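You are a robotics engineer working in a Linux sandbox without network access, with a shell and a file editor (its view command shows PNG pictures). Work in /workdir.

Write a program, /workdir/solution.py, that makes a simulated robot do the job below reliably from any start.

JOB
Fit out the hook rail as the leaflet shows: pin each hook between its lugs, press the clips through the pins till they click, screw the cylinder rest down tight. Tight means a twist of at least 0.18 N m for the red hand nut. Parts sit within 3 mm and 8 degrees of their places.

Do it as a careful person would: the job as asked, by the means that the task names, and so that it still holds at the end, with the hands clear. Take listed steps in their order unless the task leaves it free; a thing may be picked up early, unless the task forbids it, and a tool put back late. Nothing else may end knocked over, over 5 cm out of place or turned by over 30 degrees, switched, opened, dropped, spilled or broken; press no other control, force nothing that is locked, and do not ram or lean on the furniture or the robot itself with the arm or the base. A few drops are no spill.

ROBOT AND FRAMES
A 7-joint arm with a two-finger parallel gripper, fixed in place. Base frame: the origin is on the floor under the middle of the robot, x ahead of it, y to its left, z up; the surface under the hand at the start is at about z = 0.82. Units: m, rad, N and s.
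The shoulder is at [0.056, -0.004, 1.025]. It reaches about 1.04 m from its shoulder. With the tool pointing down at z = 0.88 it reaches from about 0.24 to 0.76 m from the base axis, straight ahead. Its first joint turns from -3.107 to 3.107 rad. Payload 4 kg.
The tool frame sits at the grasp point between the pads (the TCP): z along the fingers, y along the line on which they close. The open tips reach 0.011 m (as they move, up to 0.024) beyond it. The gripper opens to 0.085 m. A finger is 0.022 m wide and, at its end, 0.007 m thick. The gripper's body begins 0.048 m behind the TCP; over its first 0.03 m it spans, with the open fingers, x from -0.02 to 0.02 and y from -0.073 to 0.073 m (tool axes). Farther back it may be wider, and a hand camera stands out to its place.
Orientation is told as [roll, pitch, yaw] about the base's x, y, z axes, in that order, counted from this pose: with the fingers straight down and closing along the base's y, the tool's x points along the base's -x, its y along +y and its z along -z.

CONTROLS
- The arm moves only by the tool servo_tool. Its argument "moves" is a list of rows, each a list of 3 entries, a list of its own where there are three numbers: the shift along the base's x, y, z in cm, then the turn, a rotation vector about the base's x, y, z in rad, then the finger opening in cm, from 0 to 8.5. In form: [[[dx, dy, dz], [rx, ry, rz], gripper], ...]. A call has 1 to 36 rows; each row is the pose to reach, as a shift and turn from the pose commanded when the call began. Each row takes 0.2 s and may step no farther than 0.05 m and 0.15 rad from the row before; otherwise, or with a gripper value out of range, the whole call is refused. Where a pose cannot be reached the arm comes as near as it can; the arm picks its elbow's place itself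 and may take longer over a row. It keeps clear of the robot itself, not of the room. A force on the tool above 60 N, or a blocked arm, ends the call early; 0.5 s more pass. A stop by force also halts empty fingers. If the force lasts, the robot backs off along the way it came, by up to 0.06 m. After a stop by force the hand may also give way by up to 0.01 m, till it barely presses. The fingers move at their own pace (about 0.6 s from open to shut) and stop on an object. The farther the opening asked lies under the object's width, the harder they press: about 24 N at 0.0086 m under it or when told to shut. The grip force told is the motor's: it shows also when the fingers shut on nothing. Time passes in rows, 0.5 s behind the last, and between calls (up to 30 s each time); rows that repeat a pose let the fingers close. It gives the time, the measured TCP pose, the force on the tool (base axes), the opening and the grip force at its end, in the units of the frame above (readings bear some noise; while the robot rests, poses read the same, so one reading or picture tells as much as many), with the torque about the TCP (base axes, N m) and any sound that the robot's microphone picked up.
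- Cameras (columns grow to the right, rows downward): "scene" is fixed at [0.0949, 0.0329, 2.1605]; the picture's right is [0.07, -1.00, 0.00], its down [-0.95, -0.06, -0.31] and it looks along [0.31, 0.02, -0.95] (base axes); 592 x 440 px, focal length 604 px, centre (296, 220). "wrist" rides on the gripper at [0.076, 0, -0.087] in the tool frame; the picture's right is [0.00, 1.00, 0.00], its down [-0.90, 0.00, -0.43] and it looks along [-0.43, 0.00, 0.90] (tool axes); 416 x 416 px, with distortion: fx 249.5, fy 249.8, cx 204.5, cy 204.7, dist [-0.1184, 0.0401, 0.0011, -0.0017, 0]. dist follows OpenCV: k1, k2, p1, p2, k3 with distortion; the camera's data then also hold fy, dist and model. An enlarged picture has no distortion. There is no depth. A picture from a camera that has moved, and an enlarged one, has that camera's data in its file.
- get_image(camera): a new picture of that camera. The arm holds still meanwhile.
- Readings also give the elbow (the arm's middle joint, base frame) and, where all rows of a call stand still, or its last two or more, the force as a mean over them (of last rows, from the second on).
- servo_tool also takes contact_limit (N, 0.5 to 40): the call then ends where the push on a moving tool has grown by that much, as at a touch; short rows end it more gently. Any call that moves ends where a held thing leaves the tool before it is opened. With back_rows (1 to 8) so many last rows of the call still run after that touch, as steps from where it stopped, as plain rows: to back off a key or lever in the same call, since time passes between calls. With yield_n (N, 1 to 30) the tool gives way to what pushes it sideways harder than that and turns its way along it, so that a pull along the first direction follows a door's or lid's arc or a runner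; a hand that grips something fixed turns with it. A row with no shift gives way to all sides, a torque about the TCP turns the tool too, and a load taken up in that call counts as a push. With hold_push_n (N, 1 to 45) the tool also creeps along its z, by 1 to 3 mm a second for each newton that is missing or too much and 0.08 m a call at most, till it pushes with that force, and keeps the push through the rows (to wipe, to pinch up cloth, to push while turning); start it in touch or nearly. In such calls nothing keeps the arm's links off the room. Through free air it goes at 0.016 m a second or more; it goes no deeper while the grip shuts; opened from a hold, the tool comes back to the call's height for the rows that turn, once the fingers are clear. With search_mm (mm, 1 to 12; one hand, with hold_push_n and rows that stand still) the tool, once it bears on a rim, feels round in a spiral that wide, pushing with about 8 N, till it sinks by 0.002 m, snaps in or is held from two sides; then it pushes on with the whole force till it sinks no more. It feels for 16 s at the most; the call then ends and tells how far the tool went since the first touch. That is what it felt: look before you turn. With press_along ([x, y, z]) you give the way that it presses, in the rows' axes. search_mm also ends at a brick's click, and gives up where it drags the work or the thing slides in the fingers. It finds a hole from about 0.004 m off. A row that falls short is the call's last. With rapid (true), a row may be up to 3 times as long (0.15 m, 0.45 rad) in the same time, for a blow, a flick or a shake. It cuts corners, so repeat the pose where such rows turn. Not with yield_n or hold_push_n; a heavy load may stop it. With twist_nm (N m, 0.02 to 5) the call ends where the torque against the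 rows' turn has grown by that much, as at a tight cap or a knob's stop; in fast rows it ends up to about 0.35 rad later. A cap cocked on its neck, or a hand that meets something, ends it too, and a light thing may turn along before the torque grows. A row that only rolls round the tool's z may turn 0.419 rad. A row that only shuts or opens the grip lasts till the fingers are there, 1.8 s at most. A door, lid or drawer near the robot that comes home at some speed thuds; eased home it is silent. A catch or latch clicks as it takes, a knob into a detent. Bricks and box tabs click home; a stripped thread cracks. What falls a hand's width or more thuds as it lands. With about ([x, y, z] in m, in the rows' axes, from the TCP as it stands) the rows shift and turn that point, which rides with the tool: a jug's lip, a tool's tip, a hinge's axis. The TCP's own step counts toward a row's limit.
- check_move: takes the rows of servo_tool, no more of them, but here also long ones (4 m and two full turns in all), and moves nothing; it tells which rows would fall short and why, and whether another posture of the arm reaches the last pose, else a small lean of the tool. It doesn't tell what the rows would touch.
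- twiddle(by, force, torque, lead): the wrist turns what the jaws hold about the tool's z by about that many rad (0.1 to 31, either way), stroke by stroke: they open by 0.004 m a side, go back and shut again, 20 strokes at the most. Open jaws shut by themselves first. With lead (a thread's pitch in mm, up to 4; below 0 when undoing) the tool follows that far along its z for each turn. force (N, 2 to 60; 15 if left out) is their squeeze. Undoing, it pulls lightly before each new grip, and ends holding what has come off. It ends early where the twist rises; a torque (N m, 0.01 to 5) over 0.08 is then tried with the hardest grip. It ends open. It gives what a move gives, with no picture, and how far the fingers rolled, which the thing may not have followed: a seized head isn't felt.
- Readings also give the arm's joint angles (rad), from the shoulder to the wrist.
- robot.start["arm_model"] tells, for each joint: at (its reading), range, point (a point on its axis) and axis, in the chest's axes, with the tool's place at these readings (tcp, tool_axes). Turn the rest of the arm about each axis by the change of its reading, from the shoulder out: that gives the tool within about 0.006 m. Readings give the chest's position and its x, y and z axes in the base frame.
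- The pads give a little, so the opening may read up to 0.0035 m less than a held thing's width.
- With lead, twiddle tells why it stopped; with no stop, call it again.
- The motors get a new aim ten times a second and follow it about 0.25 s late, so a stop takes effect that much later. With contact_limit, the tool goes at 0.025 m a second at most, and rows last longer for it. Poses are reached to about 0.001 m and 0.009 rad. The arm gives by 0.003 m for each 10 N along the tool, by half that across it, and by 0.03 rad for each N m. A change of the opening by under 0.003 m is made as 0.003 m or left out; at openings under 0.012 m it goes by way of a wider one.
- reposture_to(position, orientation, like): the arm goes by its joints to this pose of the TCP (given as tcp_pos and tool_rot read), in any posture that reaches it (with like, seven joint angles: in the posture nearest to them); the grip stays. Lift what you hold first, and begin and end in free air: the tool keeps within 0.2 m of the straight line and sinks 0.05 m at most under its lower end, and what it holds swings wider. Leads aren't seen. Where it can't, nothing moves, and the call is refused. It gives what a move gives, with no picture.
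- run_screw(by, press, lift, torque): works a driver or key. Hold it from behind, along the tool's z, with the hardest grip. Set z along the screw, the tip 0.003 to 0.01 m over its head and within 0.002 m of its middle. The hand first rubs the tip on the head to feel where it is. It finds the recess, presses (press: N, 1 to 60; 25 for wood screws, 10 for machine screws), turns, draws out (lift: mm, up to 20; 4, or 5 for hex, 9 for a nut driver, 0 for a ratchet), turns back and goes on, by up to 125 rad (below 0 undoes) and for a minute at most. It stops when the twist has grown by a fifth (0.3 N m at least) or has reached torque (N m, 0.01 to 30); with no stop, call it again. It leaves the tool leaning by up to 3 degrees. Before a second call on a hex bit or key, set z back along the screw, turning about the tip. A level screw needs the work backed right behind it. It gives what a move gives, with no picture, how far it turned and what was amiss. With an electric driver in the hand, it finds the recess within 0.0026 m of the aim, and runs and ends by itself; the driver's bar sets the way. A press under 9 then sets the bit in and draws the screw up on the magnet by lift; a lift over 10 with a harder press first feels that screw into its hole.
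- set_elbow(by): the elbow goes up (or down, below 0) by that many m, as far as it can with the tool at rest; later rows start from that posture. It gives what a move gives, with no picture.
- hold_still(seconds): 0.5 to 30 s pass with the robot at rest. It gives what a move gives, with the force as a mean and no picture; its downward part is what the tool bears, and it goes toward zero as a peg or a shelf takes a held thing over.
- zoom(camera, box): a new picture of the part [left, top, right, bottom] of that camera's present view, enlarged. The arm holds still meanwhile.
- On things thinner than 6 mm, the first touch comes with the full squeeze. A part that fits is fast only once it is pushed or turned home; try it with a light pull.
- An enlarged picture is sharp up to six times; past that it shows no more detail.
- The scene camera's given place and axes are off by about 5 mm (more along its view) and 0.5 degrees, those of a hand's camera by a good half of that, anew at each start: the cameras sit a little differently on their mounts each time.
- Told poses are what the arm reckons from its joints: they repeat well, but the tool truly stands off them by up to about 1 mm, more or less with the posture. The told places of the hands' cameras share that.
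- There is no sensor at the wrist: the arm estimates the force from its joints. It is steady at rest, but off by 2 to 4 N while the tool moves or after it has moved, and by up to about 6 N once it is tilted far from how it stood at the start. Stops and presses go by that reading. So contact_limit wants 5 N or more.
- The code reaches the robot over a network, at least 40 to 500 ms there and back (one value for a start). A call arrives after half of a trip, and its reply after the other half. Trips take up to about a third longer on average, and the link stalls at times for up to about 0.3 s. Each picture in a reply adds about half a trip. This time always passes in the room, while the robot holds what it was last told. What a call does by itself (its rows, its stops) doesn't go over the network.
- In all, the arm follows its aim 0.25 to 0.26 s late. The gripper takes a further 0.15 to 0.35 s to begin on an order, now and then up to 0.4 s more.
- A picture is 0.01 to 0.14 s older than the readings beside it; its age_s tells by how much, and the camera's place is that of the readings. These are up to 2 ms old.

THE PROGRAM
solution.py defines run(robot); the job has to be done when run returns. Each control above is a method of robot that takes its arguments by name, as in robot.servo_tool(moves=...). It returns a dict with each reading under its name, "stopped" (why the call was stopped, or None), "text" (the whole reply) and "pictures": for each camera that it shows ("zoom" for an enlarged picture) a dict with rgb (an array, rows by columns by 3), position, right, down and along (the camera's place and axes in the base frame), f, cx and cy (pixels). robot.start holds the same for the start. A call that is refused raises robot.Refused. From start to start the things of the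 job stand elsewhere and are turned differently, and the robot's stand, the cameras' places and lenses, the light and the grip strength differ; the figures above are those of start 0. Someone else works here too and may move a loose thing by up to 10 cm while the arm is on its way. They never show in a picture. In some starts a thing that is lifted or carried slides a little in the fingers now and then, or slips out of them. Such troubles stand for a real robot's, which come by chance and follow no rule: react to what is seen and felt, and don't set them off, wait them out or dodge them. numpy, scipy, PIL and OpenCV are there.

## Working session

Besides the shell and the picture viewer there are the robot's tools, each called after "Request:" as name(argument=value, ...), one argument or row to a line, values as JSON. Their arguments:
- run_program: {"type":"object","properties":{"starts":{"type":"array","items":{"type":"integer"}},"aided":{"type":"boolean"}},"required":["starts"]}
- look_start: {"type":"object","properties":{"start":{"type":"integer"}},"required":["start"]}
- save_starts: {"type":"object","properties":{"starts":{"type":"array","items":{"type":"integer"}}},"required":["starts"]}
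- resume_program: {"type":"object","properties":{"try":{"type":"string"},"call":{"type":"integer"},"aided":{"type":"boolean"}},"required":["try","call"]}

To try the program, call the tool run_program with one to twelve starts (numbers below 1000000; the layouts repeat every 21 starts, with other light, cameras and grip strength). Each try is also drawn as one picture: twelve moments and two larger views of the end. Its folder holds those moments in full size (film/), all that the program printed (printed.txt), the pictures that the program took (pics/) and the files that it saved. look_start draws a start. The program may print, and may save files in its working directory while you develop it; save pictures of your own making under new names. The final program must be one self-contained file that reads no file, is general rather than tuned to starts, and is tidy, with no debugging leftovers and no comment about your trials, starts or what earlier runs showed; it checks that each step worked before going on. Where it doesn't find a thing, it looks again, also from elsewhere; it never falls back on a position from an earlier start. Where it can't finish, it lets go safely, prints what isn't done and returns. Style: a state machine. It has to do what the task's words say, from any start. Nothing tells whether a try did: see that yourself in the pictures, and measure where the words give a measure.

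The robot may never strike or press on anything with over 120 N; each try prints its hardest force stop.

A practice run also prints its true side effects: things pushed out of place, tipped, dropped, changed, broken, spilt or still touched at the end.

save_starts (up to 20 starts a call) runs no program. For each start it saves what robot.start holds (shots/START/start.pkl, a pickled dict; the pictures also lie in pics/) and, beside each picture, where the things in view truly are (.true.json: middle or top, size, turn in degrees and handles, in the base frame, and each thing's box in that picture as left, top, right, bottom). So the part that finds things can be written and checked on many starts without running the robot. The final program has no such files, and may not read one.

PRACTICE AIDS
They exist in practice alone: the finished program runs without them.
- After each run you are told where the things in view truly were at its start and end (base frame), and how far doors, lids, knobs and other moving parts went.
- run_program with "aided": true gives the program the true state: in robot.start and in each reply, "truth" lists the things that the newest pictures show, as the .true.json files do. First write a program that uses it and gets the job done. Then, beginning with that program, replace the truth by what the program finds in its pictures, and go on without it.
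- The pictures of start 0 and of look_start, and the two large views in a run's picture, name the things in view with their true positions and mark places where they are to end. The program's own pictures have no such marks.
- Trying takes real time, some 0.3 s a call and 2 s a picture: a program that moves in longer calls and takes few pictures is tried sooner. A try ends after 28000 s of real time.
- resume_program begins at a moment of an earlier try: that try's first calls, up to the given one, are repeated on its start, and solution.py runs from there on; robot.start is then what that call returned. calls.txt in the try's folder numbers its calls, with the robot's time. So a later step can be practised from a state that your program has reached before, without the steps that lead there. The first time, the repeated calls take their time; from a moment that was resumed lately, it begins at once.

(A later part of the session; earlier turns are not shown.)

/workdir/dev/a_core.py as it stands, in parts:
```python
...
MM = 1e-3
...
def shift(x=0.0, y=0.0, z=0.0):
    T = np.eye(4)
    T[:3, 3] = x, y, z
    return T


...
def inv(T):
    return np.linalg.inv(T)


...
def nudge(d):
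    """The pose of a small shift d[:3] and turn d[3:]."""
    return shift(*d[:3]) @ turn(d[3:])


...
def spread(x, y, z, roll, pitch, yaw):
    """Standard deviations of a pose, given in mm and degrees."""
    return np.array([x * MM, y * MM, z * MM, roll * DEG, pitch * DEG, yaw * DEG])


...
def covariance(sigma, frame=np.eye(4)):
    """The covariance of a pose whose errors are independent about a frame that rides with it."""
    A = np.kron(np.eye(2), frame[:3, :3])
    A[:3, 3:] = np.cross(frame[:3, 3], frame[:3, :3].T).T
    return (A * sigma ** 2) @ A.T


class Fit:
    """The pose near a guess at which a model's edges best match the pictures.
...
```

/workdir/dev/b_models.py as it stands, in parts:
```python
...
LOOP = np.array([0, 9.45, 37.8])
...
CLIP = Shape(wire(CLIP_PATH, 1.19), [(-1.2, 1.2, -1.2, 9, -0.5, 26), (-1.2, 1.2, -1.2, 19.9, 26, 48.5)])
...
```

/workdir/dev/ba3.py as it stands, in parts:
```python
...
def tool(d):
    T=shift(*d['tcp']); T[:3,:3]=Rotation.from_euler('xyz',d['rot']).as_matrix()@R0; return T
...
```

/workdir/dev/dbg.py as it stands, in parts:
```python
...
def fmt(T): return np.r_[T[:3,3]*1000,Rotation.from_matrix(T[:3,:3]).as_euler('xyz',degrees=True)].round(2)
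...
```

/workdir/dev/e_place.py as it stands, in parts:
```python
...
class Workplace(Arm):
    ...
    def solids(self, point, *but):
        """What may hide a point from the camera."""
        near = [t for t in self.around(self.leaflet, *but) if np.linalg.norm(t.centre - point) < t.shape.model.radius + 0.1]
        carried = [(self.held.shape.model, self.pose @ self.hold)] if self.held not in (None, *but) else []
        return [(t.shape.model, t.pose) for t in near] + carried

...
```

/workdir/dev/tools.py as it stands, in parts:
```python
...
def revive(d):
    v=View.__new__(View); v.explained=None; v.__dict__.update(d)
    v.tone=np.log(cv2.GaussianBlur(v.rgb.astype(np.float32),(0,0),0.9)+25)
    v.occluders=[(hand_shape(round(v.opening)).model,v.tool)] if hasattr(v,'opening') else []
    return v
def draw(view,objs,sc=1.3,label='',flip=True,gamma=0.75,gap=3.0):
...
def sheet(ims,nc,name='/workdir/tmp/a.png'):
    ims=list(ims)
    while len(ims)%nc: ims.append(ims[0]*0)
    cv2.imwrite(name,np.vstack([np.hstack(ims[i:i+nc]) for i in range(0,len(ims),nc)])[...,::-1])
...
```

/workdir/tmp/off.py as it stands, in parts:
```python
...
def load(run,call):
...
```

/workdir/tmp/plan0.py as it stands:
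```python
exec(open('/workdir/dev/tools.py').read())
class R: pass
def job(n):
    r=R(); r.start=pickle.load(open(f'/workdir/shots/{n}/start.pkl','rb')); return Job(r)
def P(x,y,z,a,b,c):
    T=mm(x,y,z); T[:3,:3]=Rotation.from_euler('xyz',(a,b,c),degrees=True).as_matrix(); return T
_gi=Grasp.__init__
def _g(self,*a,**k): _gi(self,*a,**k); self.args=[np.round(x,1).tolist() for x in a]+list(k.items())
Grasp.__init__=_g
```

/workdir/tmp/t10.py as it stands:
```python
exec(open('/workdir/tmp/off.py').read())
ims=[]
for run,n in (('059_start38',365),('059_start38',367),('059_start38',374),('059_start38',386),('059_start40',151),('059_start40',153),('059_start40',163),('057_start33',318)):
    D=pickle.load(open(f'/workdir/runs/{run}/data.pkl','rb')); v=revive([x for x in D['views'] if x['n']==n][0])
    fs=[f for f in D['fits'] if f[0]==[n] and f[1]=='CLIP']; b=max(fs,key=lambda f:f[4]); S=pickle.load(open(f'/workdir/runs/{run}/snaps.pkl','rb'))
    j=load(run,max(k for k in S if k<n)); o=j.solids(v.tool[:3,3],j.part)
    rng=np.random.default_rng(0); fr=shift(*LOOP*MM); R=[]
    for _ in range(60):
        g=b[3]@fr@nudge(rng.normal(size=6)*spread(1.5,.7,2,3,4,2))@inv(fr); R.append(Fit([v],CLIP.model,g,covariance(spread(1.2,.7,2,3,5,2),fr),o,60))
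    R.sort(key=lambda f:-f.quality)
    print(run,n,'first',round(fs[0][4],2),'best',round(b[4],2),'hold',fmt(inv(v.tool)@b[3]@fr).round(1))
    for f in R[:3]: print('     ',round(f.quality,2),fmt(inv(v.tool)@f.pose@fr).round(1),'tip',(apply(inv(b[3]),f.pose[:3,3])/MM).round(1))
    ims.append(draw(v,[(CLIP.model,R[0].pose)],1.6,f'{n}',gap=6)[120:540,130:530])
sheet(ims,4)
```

```bash
cd /workdir; sed -n 265,458p dev/f_job.py
```

```text
            for (tilt, regrasps), roll in product(((-15, 2.5), (15, 4.5)), range(0, 360, 45)):
                goals += on_table(turn(Y * tilt * DEG) @ turn(X * roll * DEG), regrasps, leads_on=True, height=5)
        for regrasps, lies in enumerate([*part.rests, [part.pose]], 1):
            goals += [goal for lie in lies for goal in on_table(lie, regrasps)]
        obstacles = Obstacles(self.around(part))
        if (obstacles.clearance(part.shape, part.pose, 0, 0.07) < obstacles.clearance(NUT, spot, 0, 0.07) - 25 * MM
                or abs(np.linalg.norm(part.centre[:2]) - 0.5) > 0.15):
            goals += on_table(part.pose, len(part.rests) + 2, leads_on=True)
        return sorted(goals, key=lambda goal: goal.cost)

    def obstacles(self, level=TABLE):
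        """What the hand must keep clear of at a part that seems to lie on some level."""
        return Obstacles(self.around(self.part), min(level, TABLE))

    def effort(self, obstacles, T, width, end):
        """The cost of working at a tool pose, and the opening with which to come and go; None if it cannot be done.

        The hand comes or goes with open fingers along its own z, and with shut ones to the pose `end`.
        """
        back, least = T @ mm(z=-BACK_OFF), (0.8 - self.daring) * MM
        room = obstacles.clearance(hand_shape(round(width)), T)
        if room < least:
            return None
        strain = max(self.kinematics.strain(P) for P in (T, back, end, shift(z=15 * MM) @ end))
        if strain >= 1 + np.sqrt(self.daring) / 2:
            return None
        room = min([room] + [obstacles.clearance(hand_shape(round(width)), P) for P in between(T, end, 10 * MM)])
        for gap, needed in ((width + 12, 1.5 * MM), (width + 7, least)):
            free = min(room, *(obstacles.clearance(hand_shape(round(gap)), P) for P in [T, *between(T, back, 10 * MM)]))
            if free > needed:
                cramped = 0.5 * max(2.5 - free / MM, 0) + 0.3 * (gap < width + 10)
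                return strain + (slant_of(T) / (40 * DEG)) ** 2 + cramped, gap
        return None

    def best_goal(self, goals, hold, width, limit=np.inf):
        """The cheapest goal under a limit for a part that is held so: (cost, goal, opening), or None."""
        obstacles, best, tool = self.obstacles(), None, inv(hold)
        for goal in goals:
            if goal.cost >= limit:
                break
            if goal.leads_on is False or slant_of(goal.pose @ tool) > goal.slant + self.daring * 10 * DEG:
                continue
            effort = self.effort(obstacles, goal.pose @ tool, width, goal.before(goal.run) @ tool)
            if effort and goal.cost + effort[0] < limit:
                if goal.leads_on is None:
                    cheaper = [other for other in self.goals if other.cost < goal.cost - 4]
                    goal.leads_on = bool(self.best_grasp(goal.landing, cheaper, True))
                if goal.leads_on:
                    limit = goal.cost + effort[0]
                    best = limit, goal, effort[1]
        return best

    def best_grasp(self, pose, goals, any_will_do=False, out=25 * MM * Z):
        """The cheapest grasp that takes the part from a pose to one of the goals: (grasp, opening), or None."""
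        obstacles, best, limit = self.obstacles(lowest(self.part.shape, pose)), None, np.inf
        options = [(slant_of(pose @ grasp.tool), grasp) for grasp in self.step.grasps]
        options = [(grasp.cost + (slant / (40 * DEG)) ** 2, grasp) for slant, grasp in options if slant < STEEPEST]
        for least, grasp in sorted(options, key=lambda option: option[0]):
            if least >= limit or (best and any_will_do):
                break
            T = pose @ grasp.tool
            effort = grasp.fits(self.part.shape) and self.effort(obstacles, T, grasp.width, shift(*out) @ T)
            onward = effort and self.best_goal(goals, inv(grasp.tool), grasp.width, limit - grasp.cost - effort[0])
            if onward:
                best, limit = (grasp, effort[1]), grasp.cost + effort[0] + onward[0]
        return best

    def plan(self):
        """Chooses a grasp, at need with less room to spare; tells whether there is one."""
        part, seat, engaged = self.part, self.seat(self.step), self.engaged()
        short = max(seat.short(part.pose), 0)
        lined_up = part is self.nut or np.linalg.norm(offset(seat.pose, part.pose)[3:]) < 35 * DEG
        for self.daring in (0.0, 0.7):
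            self.goals = self.list_goals()
            if engaged and lined_up:
                onward = [Goal(g.pose, short / MM + 1.5, g.way, slant=g.slant) for g in self.goals if g.final]
                best = self.best_grasp(part.pose, onward, out=0 * Z)
                if best:
                    self.goals, self.straight_on = onward, True
                    self.grasp, self.gap = best
                    return True
            best = self.best_grasp(part.pose, self.goals, out=(short - seat.run) * seat.way if engaged else 25 * MM * Z)
            if best:
                self.straight_on = False
                self.grasp, self.gap = best
                return True
        return False

    def plan_drag(self):
        """A tool pose with the shut fingertips on top of the part, and a shift that draws it into the open.

        Where it is hemmed in, a short nudge has to do, another way each time.
        """
        part, model, hand = self.part, self.part.shape.model, hand_shape(0)
        others, itself = self.obstacles(), Obstacles([part], -np.inf)

        def room(move):
            return others.clearance(part.shape, shift(*move) @ part.pose, 0, 50 * MM)

        def merit(move):
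            return room(move) - np.linalg.norm(move) / 8 - abs(np.linalg.norm((part.centre + move)[:2]) - 0.5) / 3

        moves = [apply(turn(Z * a * DEG), X * distance * MM) for a in range(0, 360, 15) for distance in (25, 45, 70)]
        least = min(room(0 * X), 3 * MM) - 2 * MM
        moves = sorted((m for m in moves if all(room(m * share) > least for share in np.arange(1, 9) / 8)), key=merit)[::-1]
        nudges = [apply(turn(Z * (2.4 * self.step.attempts + a * DEG)), X * 12 * MM) for a in range(0, 360, 45)]
        tops = np.maximum(model.n1 @ part.pose[2, :3], model.n2 @ part.pose[2, :3]) > 0.8
        spots = apply(part.pose, (model.a + model.b)[tops] / 2)
        spots = spots[np.linspace(0, len(spots) - 1, min(len(spots), 16)).astype(int)]
        spots = spots[np.argsort(np.linalg.norm((spots - part.centre)[:, :2], axis=1))]
        for choice, lean, spot, spin in product((moves[:12], nudges), (0, 20, -20, 35, 50, 65), spots, range(0, 360, 20)):
            T = Grasp(spot / MM, 0, 0, spin, 0, lean, 11 * np.sign(lean), 0).tool
            way_in = [mm(z=4) @ T @ mm(z=-back) for back in range(0, BACK_OFF + 1, 10)]
            if (all(self.kinematics.strain(P) < 1 for P in way_in[::4]) and itself.clearance(hand, way_in[0]) > 2 * MM
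                    and all(others.clearance(hand, P) > 1 * MM for P in [T, *way_in])):
                for move in choice:
                    end = shift(*move) @ T
                    way_out = [*between(T, end, 8 * MM), mm(z=8) @ end @ mm(z=-BACK_OFF)]
                    if self.kinematics.strain(way_out[-1]) < 1 and all(others.clearance(hand, P) > 1 * MM for P in way_out):
                        return T, move
        raise Trouble(f"there is no way to take the {part.name}")

    def way_up(self):
        """Tool poses that lift the held part, after drawing it from under the rail if need be."""
        obstacles, low = Obstacles(self.around(self.part.holder)), shift(z=8 * MM) @ self.pose
        least = min(self.room(obstacles, low) - 1 * MM, 3 * MM)
        for distance, a in product((0, 15, 30, 45, 60), np.arange(12) * 30 * DEG):
            aside = mm(distance * np.cos(a), distance * np.sin(a)) @ low
            poses = between(low, aside, 8 * MM) + between(aside, shift(z=0.07) @ aside, 8 * MM)
            if all(self.room(obstacles, T) > least for T in poses) and self.kinematics.strain(aside) < 1:
                return [low, aside, shift(z=18 * MM) @ aside] if distance else [shift(z=18 * MM) @ low]
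        return [shift(z=18 * MM) @ low]

    # ------------------------------------------------------------ small moves and looks

    def creep(self, end, limit, step=1.5):
        """Moves the tool slowly to a pose; tells whether a touch of `limit` N stopped it."""
        stopped = self.follow(between(self.pose, end, step * MM, 0.03), contact_limit=limit)
        if stopped and "as much as was asked" not in stopped:
            raise Trouble(f"the arm stopped ({stopped})")
        return bool(stopped)

    def feel_round(self, way):
        """Leads a part that bears on a rim round in a widening spiral, with a growing push along the way."""
        side = unit(np.cross(way, self.pose[:3, 1]))
        turns = np.arange(24)[:, None]
        steps = way * np.minimum(1 + 0.7 * turns, 6) + np.minimum(0.5 + 0.15 * turns, 2) * (
            side * np.cos(0.8 * turns) + np.cross(way, side) * np.sin(0.8 * turns))
        self.ease()
        self.glide([mm(*step) @ self.pose for step in [*steps, way * 6]])

    def slide_in(self):
        """Pushes the part along the way of its goal, feeling past rims; tells how far before the goal it stopped."""
        goal, step = self.goal, self.step
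        if goal.final:
            beyond = 6 if self.part in [*self.pins, *self.hooks] else 3.5
        else:
            beyond = 3.5 if goal.way[2] < -0.5 else 0
        for tries_left in (2, 1, 0):
            distance = goal.short(self.pose @ self.hold) + beyond * MM
            self.creep(shift(*(goal.way * distance)) @ self.pose, step.push if goal.snug else 5)
            short = goal.short(self.pose @ self.hold)
            if short < step.slack or not (tries_left and goal.snug) or self.part in self.clips:
                break
            self.feel_round(goal.way)
            if goal.short(self.pose @ self.hold) > short - 1 * MM:
                break
        return short

    def see_hold(self):
        """Measures how the part sits in the fingers; it may have slid down, swung or rolled between the pads."""
        if not self.gripping():
            raise Trouble(f"the {self.part.name} is no longer in the fingers")
        model, pads = self.part.shape.model, shift(*apply(self.hold, self.grasp.point))
        view = self.view(apply(self.pose @ self.hold, model.centre), model.radius + 16 * MM)
        others = self.solids(self.pose[:3, 3], self.part)
        down = pads @ turn(Y * np.arctan2(-view.tool[2, 0], -view.tool[2, 2]))
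        if self.part in self.clips and self.grasp.width < 3:    # seen edge on, it shows only its sideways errors
            moves = [(np.eye(4), spread(0.2, 0.7, 0.2, 2, 0.3, 2))]
        else:
            rolls = (0, -14, 14, -28, 28) if self.part in self.clips else (0,)
            moves = [(np.eye(4), spread(0.7, 0.7, 0.7, 2, 2, 1.5))]
            moves += [(mm(z=way) @ turn(Y * swing * DEG) @ turn(X * roll * DEG), spread(1.2, 0.7, 3, 4, 7, 2))
                      for way, swing, roll in product((1, 6, 11, 16, 21), (0, -18, 18), rolls)]
        holds = [(down @ move @ inv(down) @ self.hold, sigma) for move, sigma in moves]
        fits = [Fit([view], model, view.tool @ hold, covariance(sigma, inv(hold) @ down), others, 60)
                for hold, sigma in holds]

        def merit(fit):
            """The farther the part is to have slid, the better the picture has to bear it out."""
            slide = np.linalg.norm(apply(fit.pose, model.points) - apply(fits[0].pose, model.points), axis=1).mean()
            return fit.quality - 0.007 * slide / MM + 0.03 * (fit is fits[0])

        fair = [fit for fit in fits if fit.count > 40 and fit.quality > (SEEN - 0.04 if fit is fits[0] else SEEN + 0.1)]
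```

```bash
cd /workdir; cat dev/a_core.py; cat tmp/off.py
```

```text
"""Fits out the hook rail: a hook, its pin and its clip on the left, the same on the right, the cylinder rest, the nut.

Things are found by fitting edge models of the kit to pictures from the wrist camera. The state machine (class Job)
takes each part through the same round, and looks at the part again after every time that it has let go of it:

    survey -> choose -> find -> judge -> pick -> carry -> set_down -> (press | tighten) -> check -> judge -> choose ...

A part that cannot go straight to its seat is put down another way round (or dragged into the open) and taken anew.
A part that was left short of its seat is pushed on (push_on), and a clip that did not click is pressed from above
(bear_down). Any trouble leads to recover, and from there back into the round; finish lets go and takes the hand clear.
"""

from functools import lru_cache
from itertools import islice, product

import cv2
import numpy as np
from scipy.optimize import least_squares
from scipy.spatial import cKDTree
from scipy.spatial.transform import Rotation

MM = 1e-3
DEG = np.pi / 180
X, Y, Z = np.eye(3)


# ---------------------------------------------------------------- poses (4 x 4 matrices)

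def shift(x=0.0, y=0.0, z=0.0):
    T = np.eye(4)
    T[:3, 3] = x, y, z
    return T


def turn(vector):
    T = np.eye(4)
    T[:3, :3] = Rotation.from_rotvec(vector).as_matrix()
    return T


def mm(x=0.0, y=0.0, z=0.0):
    return shift(x * MM, y * MM, z * MM)


def placed(x, y, z, yaw):
    return shift(x, y, z) @ turn(Z * yaw)


def inv(T):
    return np.linalg.inv(T)


def apply(T, points):
    return np.asarray(points) @ T[:3, :3].T + T[:3, 3]


def rotvec(T):
    return Rotation.from_matrix(T[:3, :3]).as_rotvec()


def nudge(d):
    """The pose of a small shift d[:3] and turn d[3:]."""
    return shift(*d[:3]) @ turn(d[3:])


def offset(A, B):
    """Shift and turn that lead from pose A to pose B, in the axes of A."""
    D = inv(A) @ B
    return np.r_[D[:3, 3], rotvec(D)]


def heading(T):
    return np.arctan2(T[1, 0], T[0, 0])


def unit(v):
    return v / (np.linalg.norm(v, axis=-1, keepdims=True) + 1e-12)


def spread(x, y, z, roll, pitch, yaw):
    """Standard deviations of a pose, given in mm and degrees."""
    return np.array([x * MM, y * MM, z * MM, roll * DEG, pitch * DEG, yaw * DEG])


# ---------------------------------------------------------------- solids (built in mm, as lists of faces)

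def face(loop, normal=None):
    loop = np.asarray(loop, float)
    if normal is None:
        normal = unit(np.cross(loop - loop[0], np.roll(loop, -1, 0) - loop[0]).sum(0))
    return loop, np.asarray(normal, float)


def arc(cx, cy, r, start=0.0, stop=360.0, n=24):
    t = np.linspace(start, stop, n, endpoint=abs(stop - start) < 360) * DEG
    return [(cx + r * np.cos(a), cy + r * np.sin(a)) for a in t]


def skin(rings, caps=True):
    """Faces between successive closed rings of points; each ring runs counter-clockwise about the way onward."""
    rings = np.asarray(rings, float)
    n = rings.shape[1]
    faces = [face([a[i], a[(i + 1) % n], b[(i + 1) % n], b[i]])
             for a, b in zip(rings, rings[1:]) for i in range(n)]
    return faces + ([face(rings[0][::-1]), face(rings[-1])] if caps else [])


def lift(outline, axis, level):
    """Points of an outline in the plane across an axis (0: y, z; 1: z, x; 2: x, y)."""
    points = np.c_[np.full(len(outline), float(level)), np.asarray(outline, float)]
    return np.roll(points, axis, axis=1)


def prism(outline, axis, low, high, holes=()):
    faces = []
    for k, loop in enumerate([outline, *holes]):
        loop = np.asarray(loop, float)
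        if (cv2.contourArea(loop.astype(np.float32), True) > 0) == (k > 0):
            loop = loop[::-1]
        a, b = lift(loop, axis, low), lift(loop, axis, high)
        faces += skin([a, b], False) + [face(a[::-1], -np.eye(3)[axis]), face(b, np.eye(3)[axis])]
    return faces


def rectangle(x0, x1, y0, y1):
    return [(x0, y0), (x1, y0), (x1, y1), (x0, y1)]


def box(x0, x1, y0, y1, z0, z1):
    return prism(rectangle(x0, x1, y0, y1), 2, z0, z1)


def lathe(profile, axis, centre=(0, 0), n=24):
    return skin([lift(arc(*centre, r, n=n), axis, level) for level, r in profile])


def wire(path, radius, n=10):
    """A round wire along a path in the y, z plane."""
    points = lift(path, 0, 0)
    along = unit(np.diff(points, axis=0))
    along = unit(np.vstack([along[:1], along[:-1] + along[1:], along[-1:]]))
    ring = np.array(arc(0, 0, radius, n=n))
    return skin([p + ring[:, :1] * X + ring[:, 1:] * np.cross(t, X) for p, t in zip(points, along)])


def moved(faces, x=0.0, y=0.0, z=0.0, mirror=False):
    sign = np.array([-1.0 if mirror else 1.0, 1, 1])
    return [((loop + (x, y, z))[::int(sign[0])] * sign, normal * sign) for loop, normal in faces]


class Model:
    """The edges of a solid, to be matched with pictures, and its triangles, which hide edges."""

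    def __init__(self, faces):
        edges, triangles = {}, []
        for loop, normal in faces:
            for a, b in zip(loop, np.roll(loop, -1, 0)):
                ka, kb = tuple(np.round(a, 3)), tuple(np.round(b, 3))
                if ka != kb:
                    edges.setdefault((min(ka, kb), max(ka, kb)), [a, b]).append(normal)
            triangles += [(loop[0], a, b, normal) for a, b in zip(loop[1:], loop[2:])]
        edges = np.array([e[:4] for e in edges.values() if len(e) >= 4]).reshape(-1, 4, 3)
        self.a, self.b, self.n1, self.n2 = edges[:, 0] * MM, edges[:, 1] * MM, edges[:, 2], edges[:, 3]
        self.sharp = (self.n1 * self.n2).sum(1) < np.cos(38 * DEG)
        triangles = np.array(triangles)
        self.corners, self.normals = triangles[:, :3] * MM, triangles[:, 3]
        self.points = np.unique(self.corners.reshape(-1, 3), axis=0)
        self.centre = (self.points.min(0) + self.points.max(0)) / 2
        self.radius = np.linalg.norm(self.points - self.centre, axis=1).max()

    def edge_points(self, eye, step):
        """Points along the edges that face the eye, their directions, and which of them are on the outline."""
        f1, f2 = ((eye - self.a) * self.n1).sum(1) > 0, ((eye - self.a) * self.n2).sum(1) > 0
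        keep = np.flatnonzero((f1 != f2) | (self.sharp & f1))
        way = self.b[keep] - self.a[keep]
        ends = np.cumsum(np.linalg.norm(way, axis=1))
        s = np.arange(step / 2, ends[-1], step)
        i = np.searchsorted(ends, s)
        along = unit(way[i])
        return self.b[keep][i] - along * (ends[i] - s)[:, None], along, (f1 != f2)[keep][i]

    def hides(self, eye, points):
        """Which of the points the solid hides from the eye. Fans of triangles count with their sign."""
        c = self.corners[((eye - self.corners[:, 0]) * self.normals).sum(1) > 0] - eye
        rays = (points - eye).astype(np.float32)
        sides = [np.cross(c[:, k], c[:, (k + 1) % 3]) for k in range(3)]
        volume = (sides[0] * c[:, 2]).sum(1)
        sign = np.sign(volume)
        u, v, w = (rays @ (s * sign[:, None]).T.astype(np.float32) for s in sides)
        nearer = 1 - 0.25 * MM / np.linalg.norm(rays, axis=1, keepdims=True)
        hit = (u > 0) & (v > 0) & (w > 0) & (np.abs(volume) < (u + v + w) * nearer)
        return hit @ -sign > 0.5


# ---------------------------------------------------------------- pictures

PIXEL_ORIGIN = 0.5


class View:
    """A picture without distortion and the pose of its camera (axes: right, down, along)."""

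    def __init__(self, picture, mount=np.eye(4)):
        self.f, self.centre = picture["f"], np.array([picture["cx"], picture["cy"]]) - PIXEL_ORIGIN
        self.rgb = np.ascontiguousarray(picture["rgb"])
        told = shift(*picture["position"])
        axes = np.array([picture["right"], picture["down"], picture["along"]]).T
        told[:3, :3] = Rotation.from_matrix(axes).as_matrix()
        self.told, self.pose = told, told @ mount
        self.size = np.array(self.rgb.shape[1::-1])
        self.tone = np.log(cv2.GaussianBlur(self.rgb.astype(np.float32), (0, 0), 0.9) + 25)
        self.occluders, self.explained = [], None

    @property
    def eye(self):
        return self.pose[:3, 3]

    def project(self, points):
        q = (np.asarray(points) - self.eye) @ self.pose[:3, :3]
        return q[..., :2] / np.maximum(q[..., 2:], 1e-3) * self.f + self.centre

    def ray(self, pixels):
        q = (np.asarray(pixels, float) - self.centre) / self.f
        return unit(np.concatenate([q, np.ones_like(q[..., :1])], -1) @ self.pose[:3, :3].T)

    def on_level(self, pixels, z):
        d = self.ray(pixels)
        return self.eye + d * (z - self.eye[2]) / d[..., 2:]

    def inside(self, pixels, margin=3):
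        return ((pixels > margin) & (pixels < self.size - 1 - margin)).all(-1)

    def pixel(self, point):
        """The width of a pixel at a point."""
        return max((point - self.eye) @ self.pose[:3, 2], 0.02) / self.f


def sample(image, pixels):
    grid = pixels.reshape(len(pixels), -1, 2).astype(np.float32)
    values = cv2.remap(image, grid, None, cv2.INTER_LINEAR, borderMode=cv2.BORDER_REPLICATE)
    return values.reshape(pixels.shape[:-1] + image.shape[2:])


def contrast(slope):
    """The size of steps in log colour; a step in hue counts twice."""
    grey = slope.mean(-1, keepdims=True)
    return np.sqrt(grey[..., 0] ** 2 + 4 * ((slope - grey) ** 2).mean(-1))


def strength_of(step):
    return step ** 2 / (step ** 2 + 0.045 ** 2)


class Outline:
    """The visible edge points of a model in a view, and how they move across their edges with its pose."""

    def __init__(self, view, model, T, others=(), gap=4.0):
        self.view = view
        eye = apply(inv(T), view.eye)
        nearest = apply(T, model.centre)
        self.scale = view.pixel(nearest)
        local, along, rim = model.edge_points(eye, gap * self.scale)
        points = apply(T, local)
        pixels = view.project(points)
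        tangent = view.project(points + along @ T[:3, :3].T * 0.1 * MM) - pixels
        keep = np.flatnonzero(view.inside(pixels) & (np.linalg.norm(tangent, axis=1) * self.scale > 0.025 * MM))
        for solid, S in [(model, T), *others, *view.occluders]:
            if len(keep):
                keep = keep[~solid.hides(apply(inv(S), view.eye), apply(inv(S), points[keep]))]
        self.local, self.points, self.pixels, self.rim = local[keep], points[keep], pixels[keep], rim[keep]
        self.tangent = unit(tangent[keep])
        self.normal = self.tangent[:, ::-1] * (1, -1)
        q = (self.points - view.eye) @ view.pose[:3, :3]
        inward = np.c_[self.normal, -(self.normal * q[:, :2]).sum(1) / q[:, 2]] * view.f / q[:, 2:]
        self.gradient = inward @ view.pose[:3, :3].T
        own = self.gradient @ T[:3, :3]
        self.jacobian = np.c_[own, np.cross(self.local, own)]

    def __len__(self):
        return len(self.points)

    def response(self, reach):
        """How much of an edge the picture has at each whole pixel across each point, from -reach to reach."""
        across = np.arange(-reach - 1, reach + 2)[None, :, None] * self.normal[:, None]
        line = sum(sample(self.view.tone, self.pixels[:, None] + across + k * self.tangent[:, None])
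                   for k in (-3, -1.5, 0, 1.5, 3)) / 5
        return contrast(line[:, 2:] - line[:, :-2])

    def peaks(self, reach):
        """Strength (0 to 1) and exact place of the edges found across each point."""
        r = self.response(reach + 1)
        left, mid, right = r[:, :-2], r[:, 1:-1], r[:, 2:]
        top = (mid > left) & (mid >= right)
        place = np.arange(-reach, reach + 1) + np.where(top, (right - left) / (4 * mid - 2 * left - 2 * right + 1e-9), 0)
        if self.view.explained is not None:
            found = self.pixels[:, None] + place[..., None] * self.normal[:, None]
            top = top * (1 - 0.75 * sample(self.view.explained, found))
        return top * strength_of(mid), place


def covariance(sigma, frame=np.eye(4)):
    """The covariance of a pose whose errors are independent about a frame that rides with it."""
    A = np.kron(np.eye(2), frame[:3, :3])
    A[:3, 3:] = np.cross(frame[:3, 3], frame[:3, :3].T).T
    return (A * sigma ** 2) @ A.T


class Fit:
    """The pose near a guess at which a model's edges best match the pictures.

    quality is the share of its visible edges that the pictures bear out, and count their number.
    """

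    def __init__(self, views, model, guess, prior, others=(), starts=100, rounds=3):
        prior = covariance(prior) if prior.ndim == 1 else prior
        self.pose, self.covariance, self.quality, self.count = guess, prior, 0.0, 0
        self.information = np.linalg.inv(prior)
        random = np.random.default_rng(0)
        for k in range(rounds):
            outlines = [Outline(v, model, self.pose, others) for v in views]
            outlines = [o for o in outlines if len(o) > 3]
            if not outlines:
                self.quality, self.count = 0.0, 0
                return
            root = np.linalg.cholesky(prior) / 3.5 ** k
            steps = random.normal(size=(max(starts >> 2 * k, 1), 6)) @ root.T
            steps[0] = 0
            self.pose = self.pose @ nudge(self.descend(outlines, root, steps, offset(self.pose, guess)))

    def descend(self, outlines, root, steps, mean):
        """Runs many trial steps downhill on the edges found, and returns the best."""
        J = np.vstack([o.jacobian for o in outlines])
        width = np.linalg.norm(J @ root, axis=1)
        reach = int(min(2.5 * np.percentile(width, 90), 110)) + 5
        strength, place = (np.vstack(a) for a in zip(*(o.peaks(reach) for o in outlines)))
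        best = np.argsort(-strength, axis=1)[:, :3 + reach // 8]
        strength, place = (np.take_along_axis(a, best, 1).astype(np.float32) for a in (strength, place))
        pairs = (J[:, :, None] * J[:, None]).reshape(-1, 36)
        for share in (0.45, 0.35, 0.25, 0.17, 0.1, 0.05, 0.02, 0, 0):
            blur = np.maximum(width * share, 1.1).astype(np.float32)
            miss = place - (steps @ J.T).astype(np.float32)[..., None]
            weight = strength * np.exp(-0.5 * (miss / blur[:, None]) ** 2)
            match = weight.max(2)
            miss = (weight ** 2 * miss).sum(2) / ((weight ** 2).sum(2) + 1e-12)
            weight = match / (4 * blur ** 2)
            H = (weight @ pairs).reshape(-1, 6, 6) + self.information
            pull = (weight * miss) @ J + (mean - steps) @ self.information
            steps = steps + np.linalg.solve(H, pull[..., None])[..., 0]
        k = np.argmax(match.sum(1) / 4 - 0.5 * ((steps - mean) @ self.information * (steps - mean)).sum(1))
        self.quality, self.count, self.covariance = float(match[k].mean()), len(J), np.linalg.inv(H[k])
        return steps[k]
# offline: j=load(run,call)
exec(open('/workdir/tmp/plan0.py').read())
def load(run,call):
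    d0=sorted(glob.glob(f'/workdir/runs/{run}*'))[-1]; n=int(d0.split('start')[-1])
    j=job(n if os.path.exists(f'/workdir/shots/{n}') else n%21); d=pickle.loads(pickle.load(open(d0+'/snaps.pkl','rb'))[call]); j.__dict__.update(d['rest'])
    for t,(t.pose,t.last_seen,t.fitted) in zip([j.rail,j.leaflet,*j.loose],d['things']): pass
    for s,s.fast in zip(j.steps,d['fast']): pass
    j.step=j.steps[d['step']] if d['step'] is not None else None; j.held=j.part if d['held'] else None
    for k,C in (('grasp',Grasp),('goal',Goal)):
        if d[k]: o=C.__new__(C); o.__dict__.update(d[k]); setattr(j,k,o)
    if 'reading' in d: j.reading=d['reading']
    else:
        v=[v for v in pickle.load(open(d0+'/data.pkl','rb'))['views'] if v['n']<=call][-1]; T=v['tool']; j.bias=np.zeros(3)
        j.reading={'tcp_pos':T[:3,3],'tool_rot':Rotation.from_matrix((T@DOWN)[:3,:3]).as_euler('xyz'),'opening':v['opening']*MM,'joint angles':j.kinematics.joints(T)}
    if j.step and j.part.pose is not None: j.goals=j.list_goals()
    return j
```

```bash
cd /workdir; sed -i 's/R=\[\]/RR=[]/; s/R\.append/RR.append/; s/R\.sort/RR.sort/; s/in R\[:3\]/in RR[:3]/; s/,R\[0\]\.pose/,RR[0].pose/' tmp/t10.py; timeout 500 python3 tmp/t10.py; sed -n 456,464p dev/f_job.py
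```

```text
059_start38 365 first 0.37 best 0.6 hold [  -8.7   -1.1   12.6 -165.6    3.4   -2.5]
      0.71 [  -9.6   -0.1    9.3 -164.2    9.1   -1.8] tip [3.  0.8 3.6]
      0.71 [ -10.3   -0.    10.  -164.1    9.7   -1.4] tip [2.8 0.7 2.9]
      0.71 [  -9.7   -0.1    9.4 -164.1    9.2   -1. ] tip [3.  0.8 3.5]
059_start38 367 first 0.55 best 0.57 hold [  -8.3   -1.2   12.3 -166.5    2.1   -3.7]
      0.7 [ -10.5   -0.    10.2 -164.7    9.5   -3.5] tip [2.8 0.7 2.5]
      0.7 [  -9.5   -0.     9.1 -164.6    8.6   -2. ] tip [3.2 0.9 3.4]
      0.7 [ -10.3   -0.    10.  -164.7    9.6   -4.1] tip [3.  0.8 2.6]
059_start38 374 first 0.59 best 0.59 hold [  -8.1   -1.2   11.8 -166.2    2.6   -3.7]
      0.75 [  -9.9   -0.1    9.5 -164.7    8.3   -2. ] tip [2.1 0.5 2.5]
      0.74 [  -9.2   -0.1    8.7 -164.7    7.9   -1.7] tip [2.6 0.6 3.2]
      0.74 [  -9.8   -0.1    9.4 -164.6    8.3   -1.2] tip [2.2 0.5 2.6]
059_start38 386 first 0.55 best 0.55 hold [  -8.5   -1.3    8.2 -164.5    3.5   -4.5]
      0.68 [ -10.7   -0.1    6.8 -162.9    9.2   -2.9] tip [1.7 0.4 1.7]
      0.68 [ -10.2   -0.1    6.2 -162.9    8.8   -3.1] tip [2.  0.5 2.3]
      0.68 [ -10.6   -0.1    6.7 -162.7    8.9   -1.8] tip [1.6 0.4 1.8]
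059_start40 151 first 0.44 best 0.57 hold [  -6.8   -0.9   10.6 -165.5    3.7   -0.5]
      0.7 [  -8.3    0.     8.7 -164.6    7.7   -1.3] tip [1.4 0.4 2. ]
      0.69 [  -8.7    0.1    9.2 -164.5    7.7   -0.6] tip [0.9 0.2 1.7]
      0.69 [  -8.7    0.     9.2 -164.5    8.    -1. ] tip [1.1 0.3 1.6]
059_start40 153 first 0.53 best 0.54 hold [  -5.4   -5.1   28.1 -169.9  -12.8   -2.5]
      0.59 [  -4.3   -6.2   29.4 -173.1  -17.4   -2.3] tip [-1.7 -1.1 -0.5]
      0.59 [  -8.1   -5.2   31.7 -171.6  -12.8    0.7] tip [-2.  -1.2 -3.9]
      0.59 [  -6.5   -5.3   29.3 -172.   -13.     0.8] tip [-1.1 -0.9 -1.2]
059_start40 163 first 0.65 best 0.67 hold [  -8.4    0.3    8.8 -164.4    7.7   -1.9]
      0.67 [  -8.9    0.3    9.4 -164.6    8.3   -3.1] tip [-0.3 -0.1 -0.5]
      0.67 [  -8.5    0.3    8.9 -164.6    8.1   -3.2] tip [ 0.1 -0.  -0.1]
      0.67 [  -9.2    0.3    9.7 -164.5    8.6   -3.2] tip [-0.4 -0.1 -0.7]
057_start33 318 first 0.49 best 0.74 hold [  -8.    -0.1    8.  -164.2    6.8   -0.9]
      0.77 [  -8.3   -0.1    8.4 -163.7    8.2   -1.4] tip [ 0.6  0.3 -0.4]
      0.76 [  -8.7   -0.1    8.8 -163.6    8.5   -1.4] tip [ 0.4  0.2 -0.8]
      0.76 [  -8.1   -0.1    8.1 -163.8    7.8   -1.4] tip [ 0.6  0.3 -0.2]
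            return fit.quality - 0.007 * slide / MM + 0.03 * (fit is fits[0])

        fair = [fit for fit in fits if fit.count > 40 and fit.quality > (SEEN - 0.04 if fit is fits[0] else SEEN + 0.1)]
        if not fair:
            raise Trouble(f"the {self.part.name} was not made out in the fingers")
        self.hold = inv(view.tool) @ max(fair, key=merit).pose
        return view

    def see_seat(self, view):
```

```bash
cd /workdir; cat > tmp/t11.py <<'E'
exec(open('/workdir/tmp/off.py').read())
import time
ims=[]
for run,n in (('059_start38',365),('059_start38',367),('059_start38',374),('059_start38',386),('059_start40',151),('059_start40',153),('059_start40',163),('057_start33',318)):
    D=pickle.load(open(f'/workdir/runs/{run}/data.pkl','rb')); v=revive([x for x in D['views'] if x['n']==n][0])
    fs=[f for f in D['fits'] if f[0]==[n] and f[1]=='CLIP']; b=max(fs,key=lambda f:f[4]); S=pickle.load(open(f'/workdir/runs/{run}/snaps.pkl','rb'))
    j=load(run,max(k for k in S if k<n)); o=j.solids(v.tool[:3,3],j.part)
    rng=np.random.default_rng(0); fr=shift(*LOOP*MM); RR=[]; t0=time.time()
    for _ in range(60):
        g=b[3]@fr@nudge(rng.normal(size=6)*spread(1.5,.7,2,3,4,2))@inv(fr); RR.append(Fit([v],CLIP.model,g,covariance(spread(1.2,.7,2,3,5,2),fr),o,60))
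    q=np.array([f.quality for f in RR])
    print(run,n,len(fs),'first',round(fs[0][4],2),'best',round(b[4],2),'max',q.max().round(2),'share',(q>q.max()-.04).mean().round(2),'t',round(time.time()-t0,1))
    print('   guess0',fmt(inv(v.tool)@fs[0][2]@fr).round(1), 'top first stage', sorted([round(f[4],2) for f in fs])[::-1][:8])
    RR.sort(key=lambda f:-f.quality)
    ims.append(draw(v,[(CLIP.model,RR[0].pose)],1.6,f'{n}',gap=6)[120:540,130:530])
sheet(ims,4)
E
timeout 500 python3 tmp/t11.py
```

```text
059_start38 365 76 first 0.37 best 0.6 max 0.71 share 0.2 t 1.7
   guess0 [  -8.3   -0.     9.9 -179.2    7.6   -1. ] top first stage [0.6, 0.58, 0.52, 0.52, 0.51, 0.51, 0.49, 0.46]
059_start38 367 76 first 0.55 best 0.57 max 0.7 share 0.23 t 1.8
   guess0 [  -8.7   -1.1   12.6 -165.6    3.4   -2.5] top first stage [0.57, 0.56, 0.55, 0.49, 0.49, 0.46, 0.46, 0.45]
059_start38 374 76 first 0.59 best 0.59 max 0.75 share 0.27 t 1.8
   guess0 [  -8.5   -1.1   12.5 -166.1    2.8   -3.5] top first stage [0.59, 0.59, 0.57, 0.52, 0.51, 0.5, 0.5, 0.49]
059_start38 386 76 first 0.55 best 0.55 max 0.68 share 0.27 t 1.8
   guess0 [  -8.6   -1.3    8.5 -164.4    3.5   -4.7] top first stage [0.55, 0.55, 0.53, 0.48, 0.48, 0.47, 0.47, 0.47]
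059_start40 151 76 first 0.44 best 0.57 max 0.7 share 0.3 t 1.8
   guess0 [  -7.5    0.3    9.9 -178.6    7.3   -0. ] top first stage [0.57, 0.54, 0.54, 0.53, 0.51, 0.49, 0.47, 0.44]
059_start40 153 76 first 0.53 best 0.54 max 0.59 share 0.45 t 1.3
   guess0 [  -6.8   -0.9   10.6 -165.5    3.7   -0.5] top first stage [0.54, 0.53, 0.52, 0.52, 0.51, 0.51, 0.51, 0.5]
059_start40 163 76 first 0.65 best 0.67 max 0.67 share 0.7 t 1.8
   guess0 [  -8.3    0.2    8.7 -164.4    7.5   -1. ] top first stage [0.67, 0.65, 0.65, 0.54, 0.52, 0.51, 0.5, 0.5]
057_start33 318 76 first 0.49 best 0.74 max 0.77 share 0.83 t 1.9
   guess0 [ -7.4  -0.1  10.  180.    7.5  -0.9] top first stage [0.74, 0.62, 0.61, 0.61, 0.58, 0.58, 0.57, 0.55]
```

View /workdir/tmp/a.png

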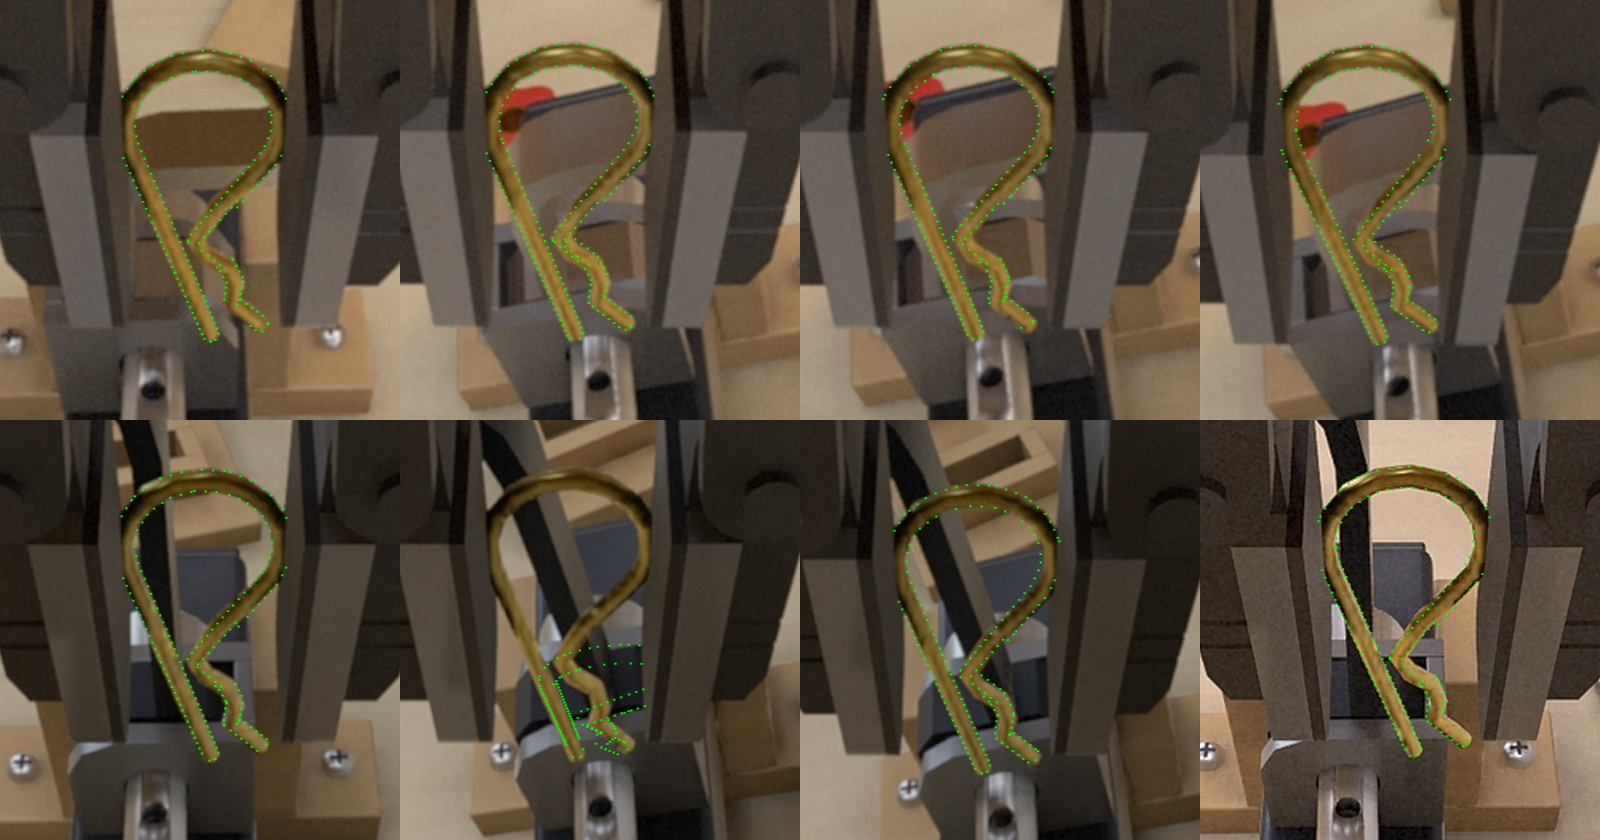

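```bash
cd /workdir; cat tmp/ed.py; cat dev/dbg.py; ls runs | tail -30
```

```text
def sub(f,*pairs):
    f='/workdir/dev/'+f; s=open(f).read()
    for a,b in zip(pairs[::2],pairs[1::2]):
        assert s.count(a)==1,(f,a,s.count(a))
        s=s.replace(a,b)
    open(f,'w').write(s)
def cut(f,a,b,new):
    f='/workdir/dev/'+f; s=open(f).read(); assert s.count(a)==1,(a,s.count(a)); i=s.index(a); j=s.index(b,i) if b else len(s); open(f,'w').write(s[:i]+new+s[j:])

# ======== dev only
import time,pickle,sys,os,warnings
warnings.filterwarnings("ignore",message="Gimbal")
np.set_printoptions(precision=2,suppress=True,linewidth=200); U=spread(1,1,1,1,1,1)
import signal
CAP=450
_T0=time.time()
def _alarm(*a): raise SystemError('watchdog alarm')
try: signal.signal(signal.SIGALRM,_alarm); signal.alarm(3300)
except Exception as e: print('no alarm',e)
_LOG=open('log.txt','w',buffering=1); _N=[0]; _ARM=[None,None]; _FITS=[]; _VIEWS=[]; _HUNTS=[]
def note(*a): print(f"[{_N[0]}]",*a,file=_LOG)
def fmt(T): return np.r_[T[:3,3]*1000,Rotation.from_matrix(T[:3,:3]).as_euler('xyz',degrees=True)].round(2)
_NAMES={id(v.model):k for k,v in list(globals().items()) if isinstance(v,Shape)}; _NAMES[id(OPEN_PADS)]='PADS'
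_fi=Fit.__init__
def _f(self,views,model,guess,prior,*a,**k):
    _fi(self,views,model,guess,prior,*a,**k); n=_NAMES.get(id(model)); _FITS.append(([v.n for v in views],n,guess,self.pose,self.quality))
    if sys._getframe(1).f_code.co_name not in ('see_hold','explain','best_attitude','<listcomp>','<genexpr>','spot','gone','tell_hooks_apart','measure_rail') and (not a or len(a)<3):
        note('  fit',n,[v.n for v in views],round(self.quality,2),self.count,'d',offset(guess,self.pose)/U)
Fit.__init__=_f
_vw=Arm.view
def _v(self,*a):
    _N[0]+=1; v=_vw(self,*a); v.n=_N[0]; v.opening=self.opening; _VIEWS.append({k:x for k,x in v.__dict__.items() if k not in('tone','occluders','explained')}); _ARM[0]=self; return v
Arm.view=_v
_cl=Arm.call
def _c(self,name,**k):
    if time.time()-_T0>1500 or _N[0]>(RESUME[1]+CAP if 'RESUME' in globals() else 1600): raise SystemError('watchdog')
    _N[0]+=1; q0=np.array(self.reading['joint angles']); s=_cl(self,name,**k); r=self.reading
    if name=='set_elbow': return s
    if s and 'out of reach' in s: note('  joints',q0,'->',np.array(r['joint angles']),'model',self.kinematics.joints(self.pose))
    ex={q:r[q] for q in r if q not in ('t','tcp_pos','tool_rot','force','torque','opening','finger_force','joint angles','elbow','chest position','chest axes','text','pictures','stopped','truth','mean force','stops so far') and 'joints allow' not in q and 'stopped in' not in q}
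    if s or ex or name=='twiddle' or np.linalg.norm(self.force)>5: note('  call',name,{q:x for q,x in k.items() if q!='moves'},'stop:',s and s.replace('the force on the tool changed by as much as was asked','touch').replace('stopped in ',''),ex,'F',self.force,'M',np.array(r['torque']),'w',round(self.opening,1))
    return s
Arm.call=_c
_tv=Workplace.travel
def _t(self,goal,legs=None):
    _tv(self,goal,legs); q=np.array(self.reading['joint angles']); e=self.kinematics.joints(goal)
    if abs(q[2])>1.3: note('  swivel q',q,'model',e)
Workplace.travel=_t
def dump():
    pickle.dump(dict(views=_VIEWS,fits=_FITS,hunts=_HUNTS),open('data.pkl','wb'))

_SN={}
def _snap(j,name):
    th=[j.rail,j.leaflet,*j.loose]
    _SN.setdefault(_N[0],pickle.dumps(dict(state=name,things=[(t.pose,t.last_seen,t.fitted) for t in th],fast=[s.fast for s in j.steps],step=j.steps.index(j.step) if j.step else None,held=j.held is not None,
       reading={k:j.reading[k] for k in ('tcp_pos','tool_rot','opening','joint angles')},grasp=j.grasp and j.grasp.__dict__,goal=j.goal and j.goal.__dict__,attempts=[s.attempts for s in j.steps],rest={k:getattr(j,k) for k in 'owed bias mount order hold back gap daring straight_on setbacks surveyed'.split()})))
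    pickle.dump(_SN,open('snaps.pkl','wb'))
def _wrap(name):
    f=getattr(Job,name)
    def g(self,*a,**k):
        t=time.time(); p=self.step.part if self.step else None
        note('==',name,p.name if p else '','t',round(self.reading['t'])); _snap(self,name)
        try: r=f(self,*a,**k)
        except Trouble as e: note('!! TROUBLE',e); raise
        if name=='judge': note('  seat miss',offset(self.seat(self.step).pose,p.pose)/U if np.linalg.norm(offset(self.seat(self.step).pose,p.pose)[:3])<.05 else fmt(p.pose),'fitted',p.fitted)
        if name=='survey': pickle.dump([(P,{k:x for k,x in v.__dict__.items() if k!='occluders'},list(d.values())) for P,v,d in self.album],open('album.pkl','wb'))
        if name=='judge' and 'RESUME' in globals() and p.fitted and p is _ARM[1]: return None
        if name=='survey': note('  mount',offset(np.eye(4),self.mount)/U,'rail',fmt(self.rail.pose),'missing',[t.name for t in self.loose if t.pose is None])
        return r
    g.__name__=name; setattr(Job,name,g)
for _n in 'survey find check judge pick drag carry push_on set_down press bear_down tighten recover put_aside look_back finish'.split(): _wrap(_n)
_bg=Job.best_grasp
def _b(self,pose,goals,*a,**k):
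    t=time.time(); r=_bg(self,pose,goals,*a,**k)
    if r and not a: note('  grasp',r[0].args,'gap',round(r[1]),'slant',round(slant_of(self.part.pose@r[0].tool)/DEG),round(time.time()-t,1),'s')
    return r
Job.best_grasp=_b
_gi=Grasp.__init__
def _g(self,*a,**k): _gi(self,*a,**k); self.args=[np.round(x,1).tolist() for x in a]+list(k.items())
Grasp.__init__=_g
_cr=Job.creep
def _c2(self,end,*a):
    r=_cr(self,end,*a)
    if self.held and self.goal and sys._getframe(1).f_code.co_name=='slide_in': note('  part vs goal',offset(self.goal.pose,self.pose@self.hold)/U)
    return r
Job.creep=_c2
_sh=Job.see_hold
def _s(self):
    h=self.hold; v=_sh(self); c=shift(*apply(h,self.grasp.point)); note('  hold change (tool axes)',offset(c,self.hold@inv(h)@c)/U,'w',round(self.opening,1),'grip',self.reading['finger_force'],'q',round(max(f[4] for f in _FITS[-80:] if f[0]==_FITS[-1][0]),2)); return v
Job.see_hold=_s
_ba=Workplace.best_attitude
def _ba2(self,thing,views,point):
    t=time.time(); n=len(_FITS); r=_ba(self,thing,views,point); _HUNTS.append(dict(thing=thing.name,views=[v.n for v in views],point=point,poses=[t.pose for t in [self.rail,self.leaflet,*self.loose]],result=r))
    note('  discern',thing.name,[v.n for v in views],(point*1000).round(),'q',sorted([round(f[4],2) for f in _FITS[-8:]])[::-1][:4],None if r is None else fmt(r),round(time.time()-t,1),'s'); return r
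Workplace.best_attitude=_ba2
_ne=new_edges
def new_edges(view,earlier,hidden,size):
    r=_ne(view,earlier,hidden,size); _HUNTS.append(dict(view=view.n,earlier=earlier.n,hidden=hidden,size=size)); note('  changes',view.n,'vs',earlier.n,[(round(l*1000),p.tolist()) for l,p in r]); return r
for _n in ('feel_round','unwind'):
    def _w(self,*a,_f=getattr(Job,_n),_n=_n): note('  >>',_n,np.array(self.reading['joint angles']) if _n=='unwind' else ''); return _f(self,*a)
    setattr(Job,_n,_w)
_cg=Job.choose_goal
def _cg2(self,e):
    o=self.goal; r=_cg(self,e)
    if r and not self.goal.final: note('  goal cost',self.goal.cost)
    return r
Job.choose_goal=_cg2
_run=run
def run(robot):
    try:
        if 'RESUME' in globals():
            import json; robot.start['pictures']['wrist']=dict(json.load(open(RESUME[0]+'/pics/000_wrist.json')),rgb=cv2.imread(RESUME[0]+'/pics/000_wrist.png'))
            d=pickle.loads(pickle.load(open(RESUME[0]+'/snaps.pkl','rb'))[RESUME[1]]); j=Job(robot); j.__dict__.update(d['rest']); _N[0]=RESUME[1]
            for t,(t.pose,t.last_seen,t.fitted) in zip([j.rail,j.leaflet,*j.loose],d['things']): pass
            for s,s.fast in zip(j.steps,d['fast']): pass
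            j.step=j.steps[d['step']] if d['step'] is not None else None; j.held=j.part if d['held'] else None
            for k,C in (('grasp',Grasp),('goal',Goal)):
                if d[k]: o=C.__new__(C); o.__dict__.update(d[k]); setattr(j,k,o)
            if j.step and j.part.pose is not None: j.goals=j.list_goals()
            _ARM[1]=j.step and j.part
            if os.path.exists(RESUME[0]+'/album.pkl'):
                for P,vd,ps in pickle.load(open(RESUME[0]+'/album.pkl','rb')):
                    v=View.__new__(View); v.__dict__.update(vd); v.occluders=[]; j.album.append((P,v,dict(zip(j.loose,ps))))
            if d['grasp']: j.grasp.__dict__.setdefault('pinch',False)
            first=[getattr(j,d['state'])]; real=j.survey; j.survey=lambda: first.pop() if first else real
            if 'EXPERIMENT' in globals(): EXPERIMENT(j)
            else: j.run()
        else: _run(robot)
    finally:
        import resource; note('peak MB',resource.getrusage(resource.RUSAGE_SELF).ru_maxrss//1024,'cpu',round(time.process_time())); dump()
050_start5
051_start16
052_start16
052_start18
052_start19
052_start21
052_start25
052_start30
053_start16
054_start16
055_start16
056_start22
056_start23
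056_start24
056_start26
056_start27
056_start28
057_start29
057_start31
057_start32
057_start33
057_start34
057_start35
058_start33
059_start36
059_start37
059_start38
059_start39
059_start40
059_start42
```

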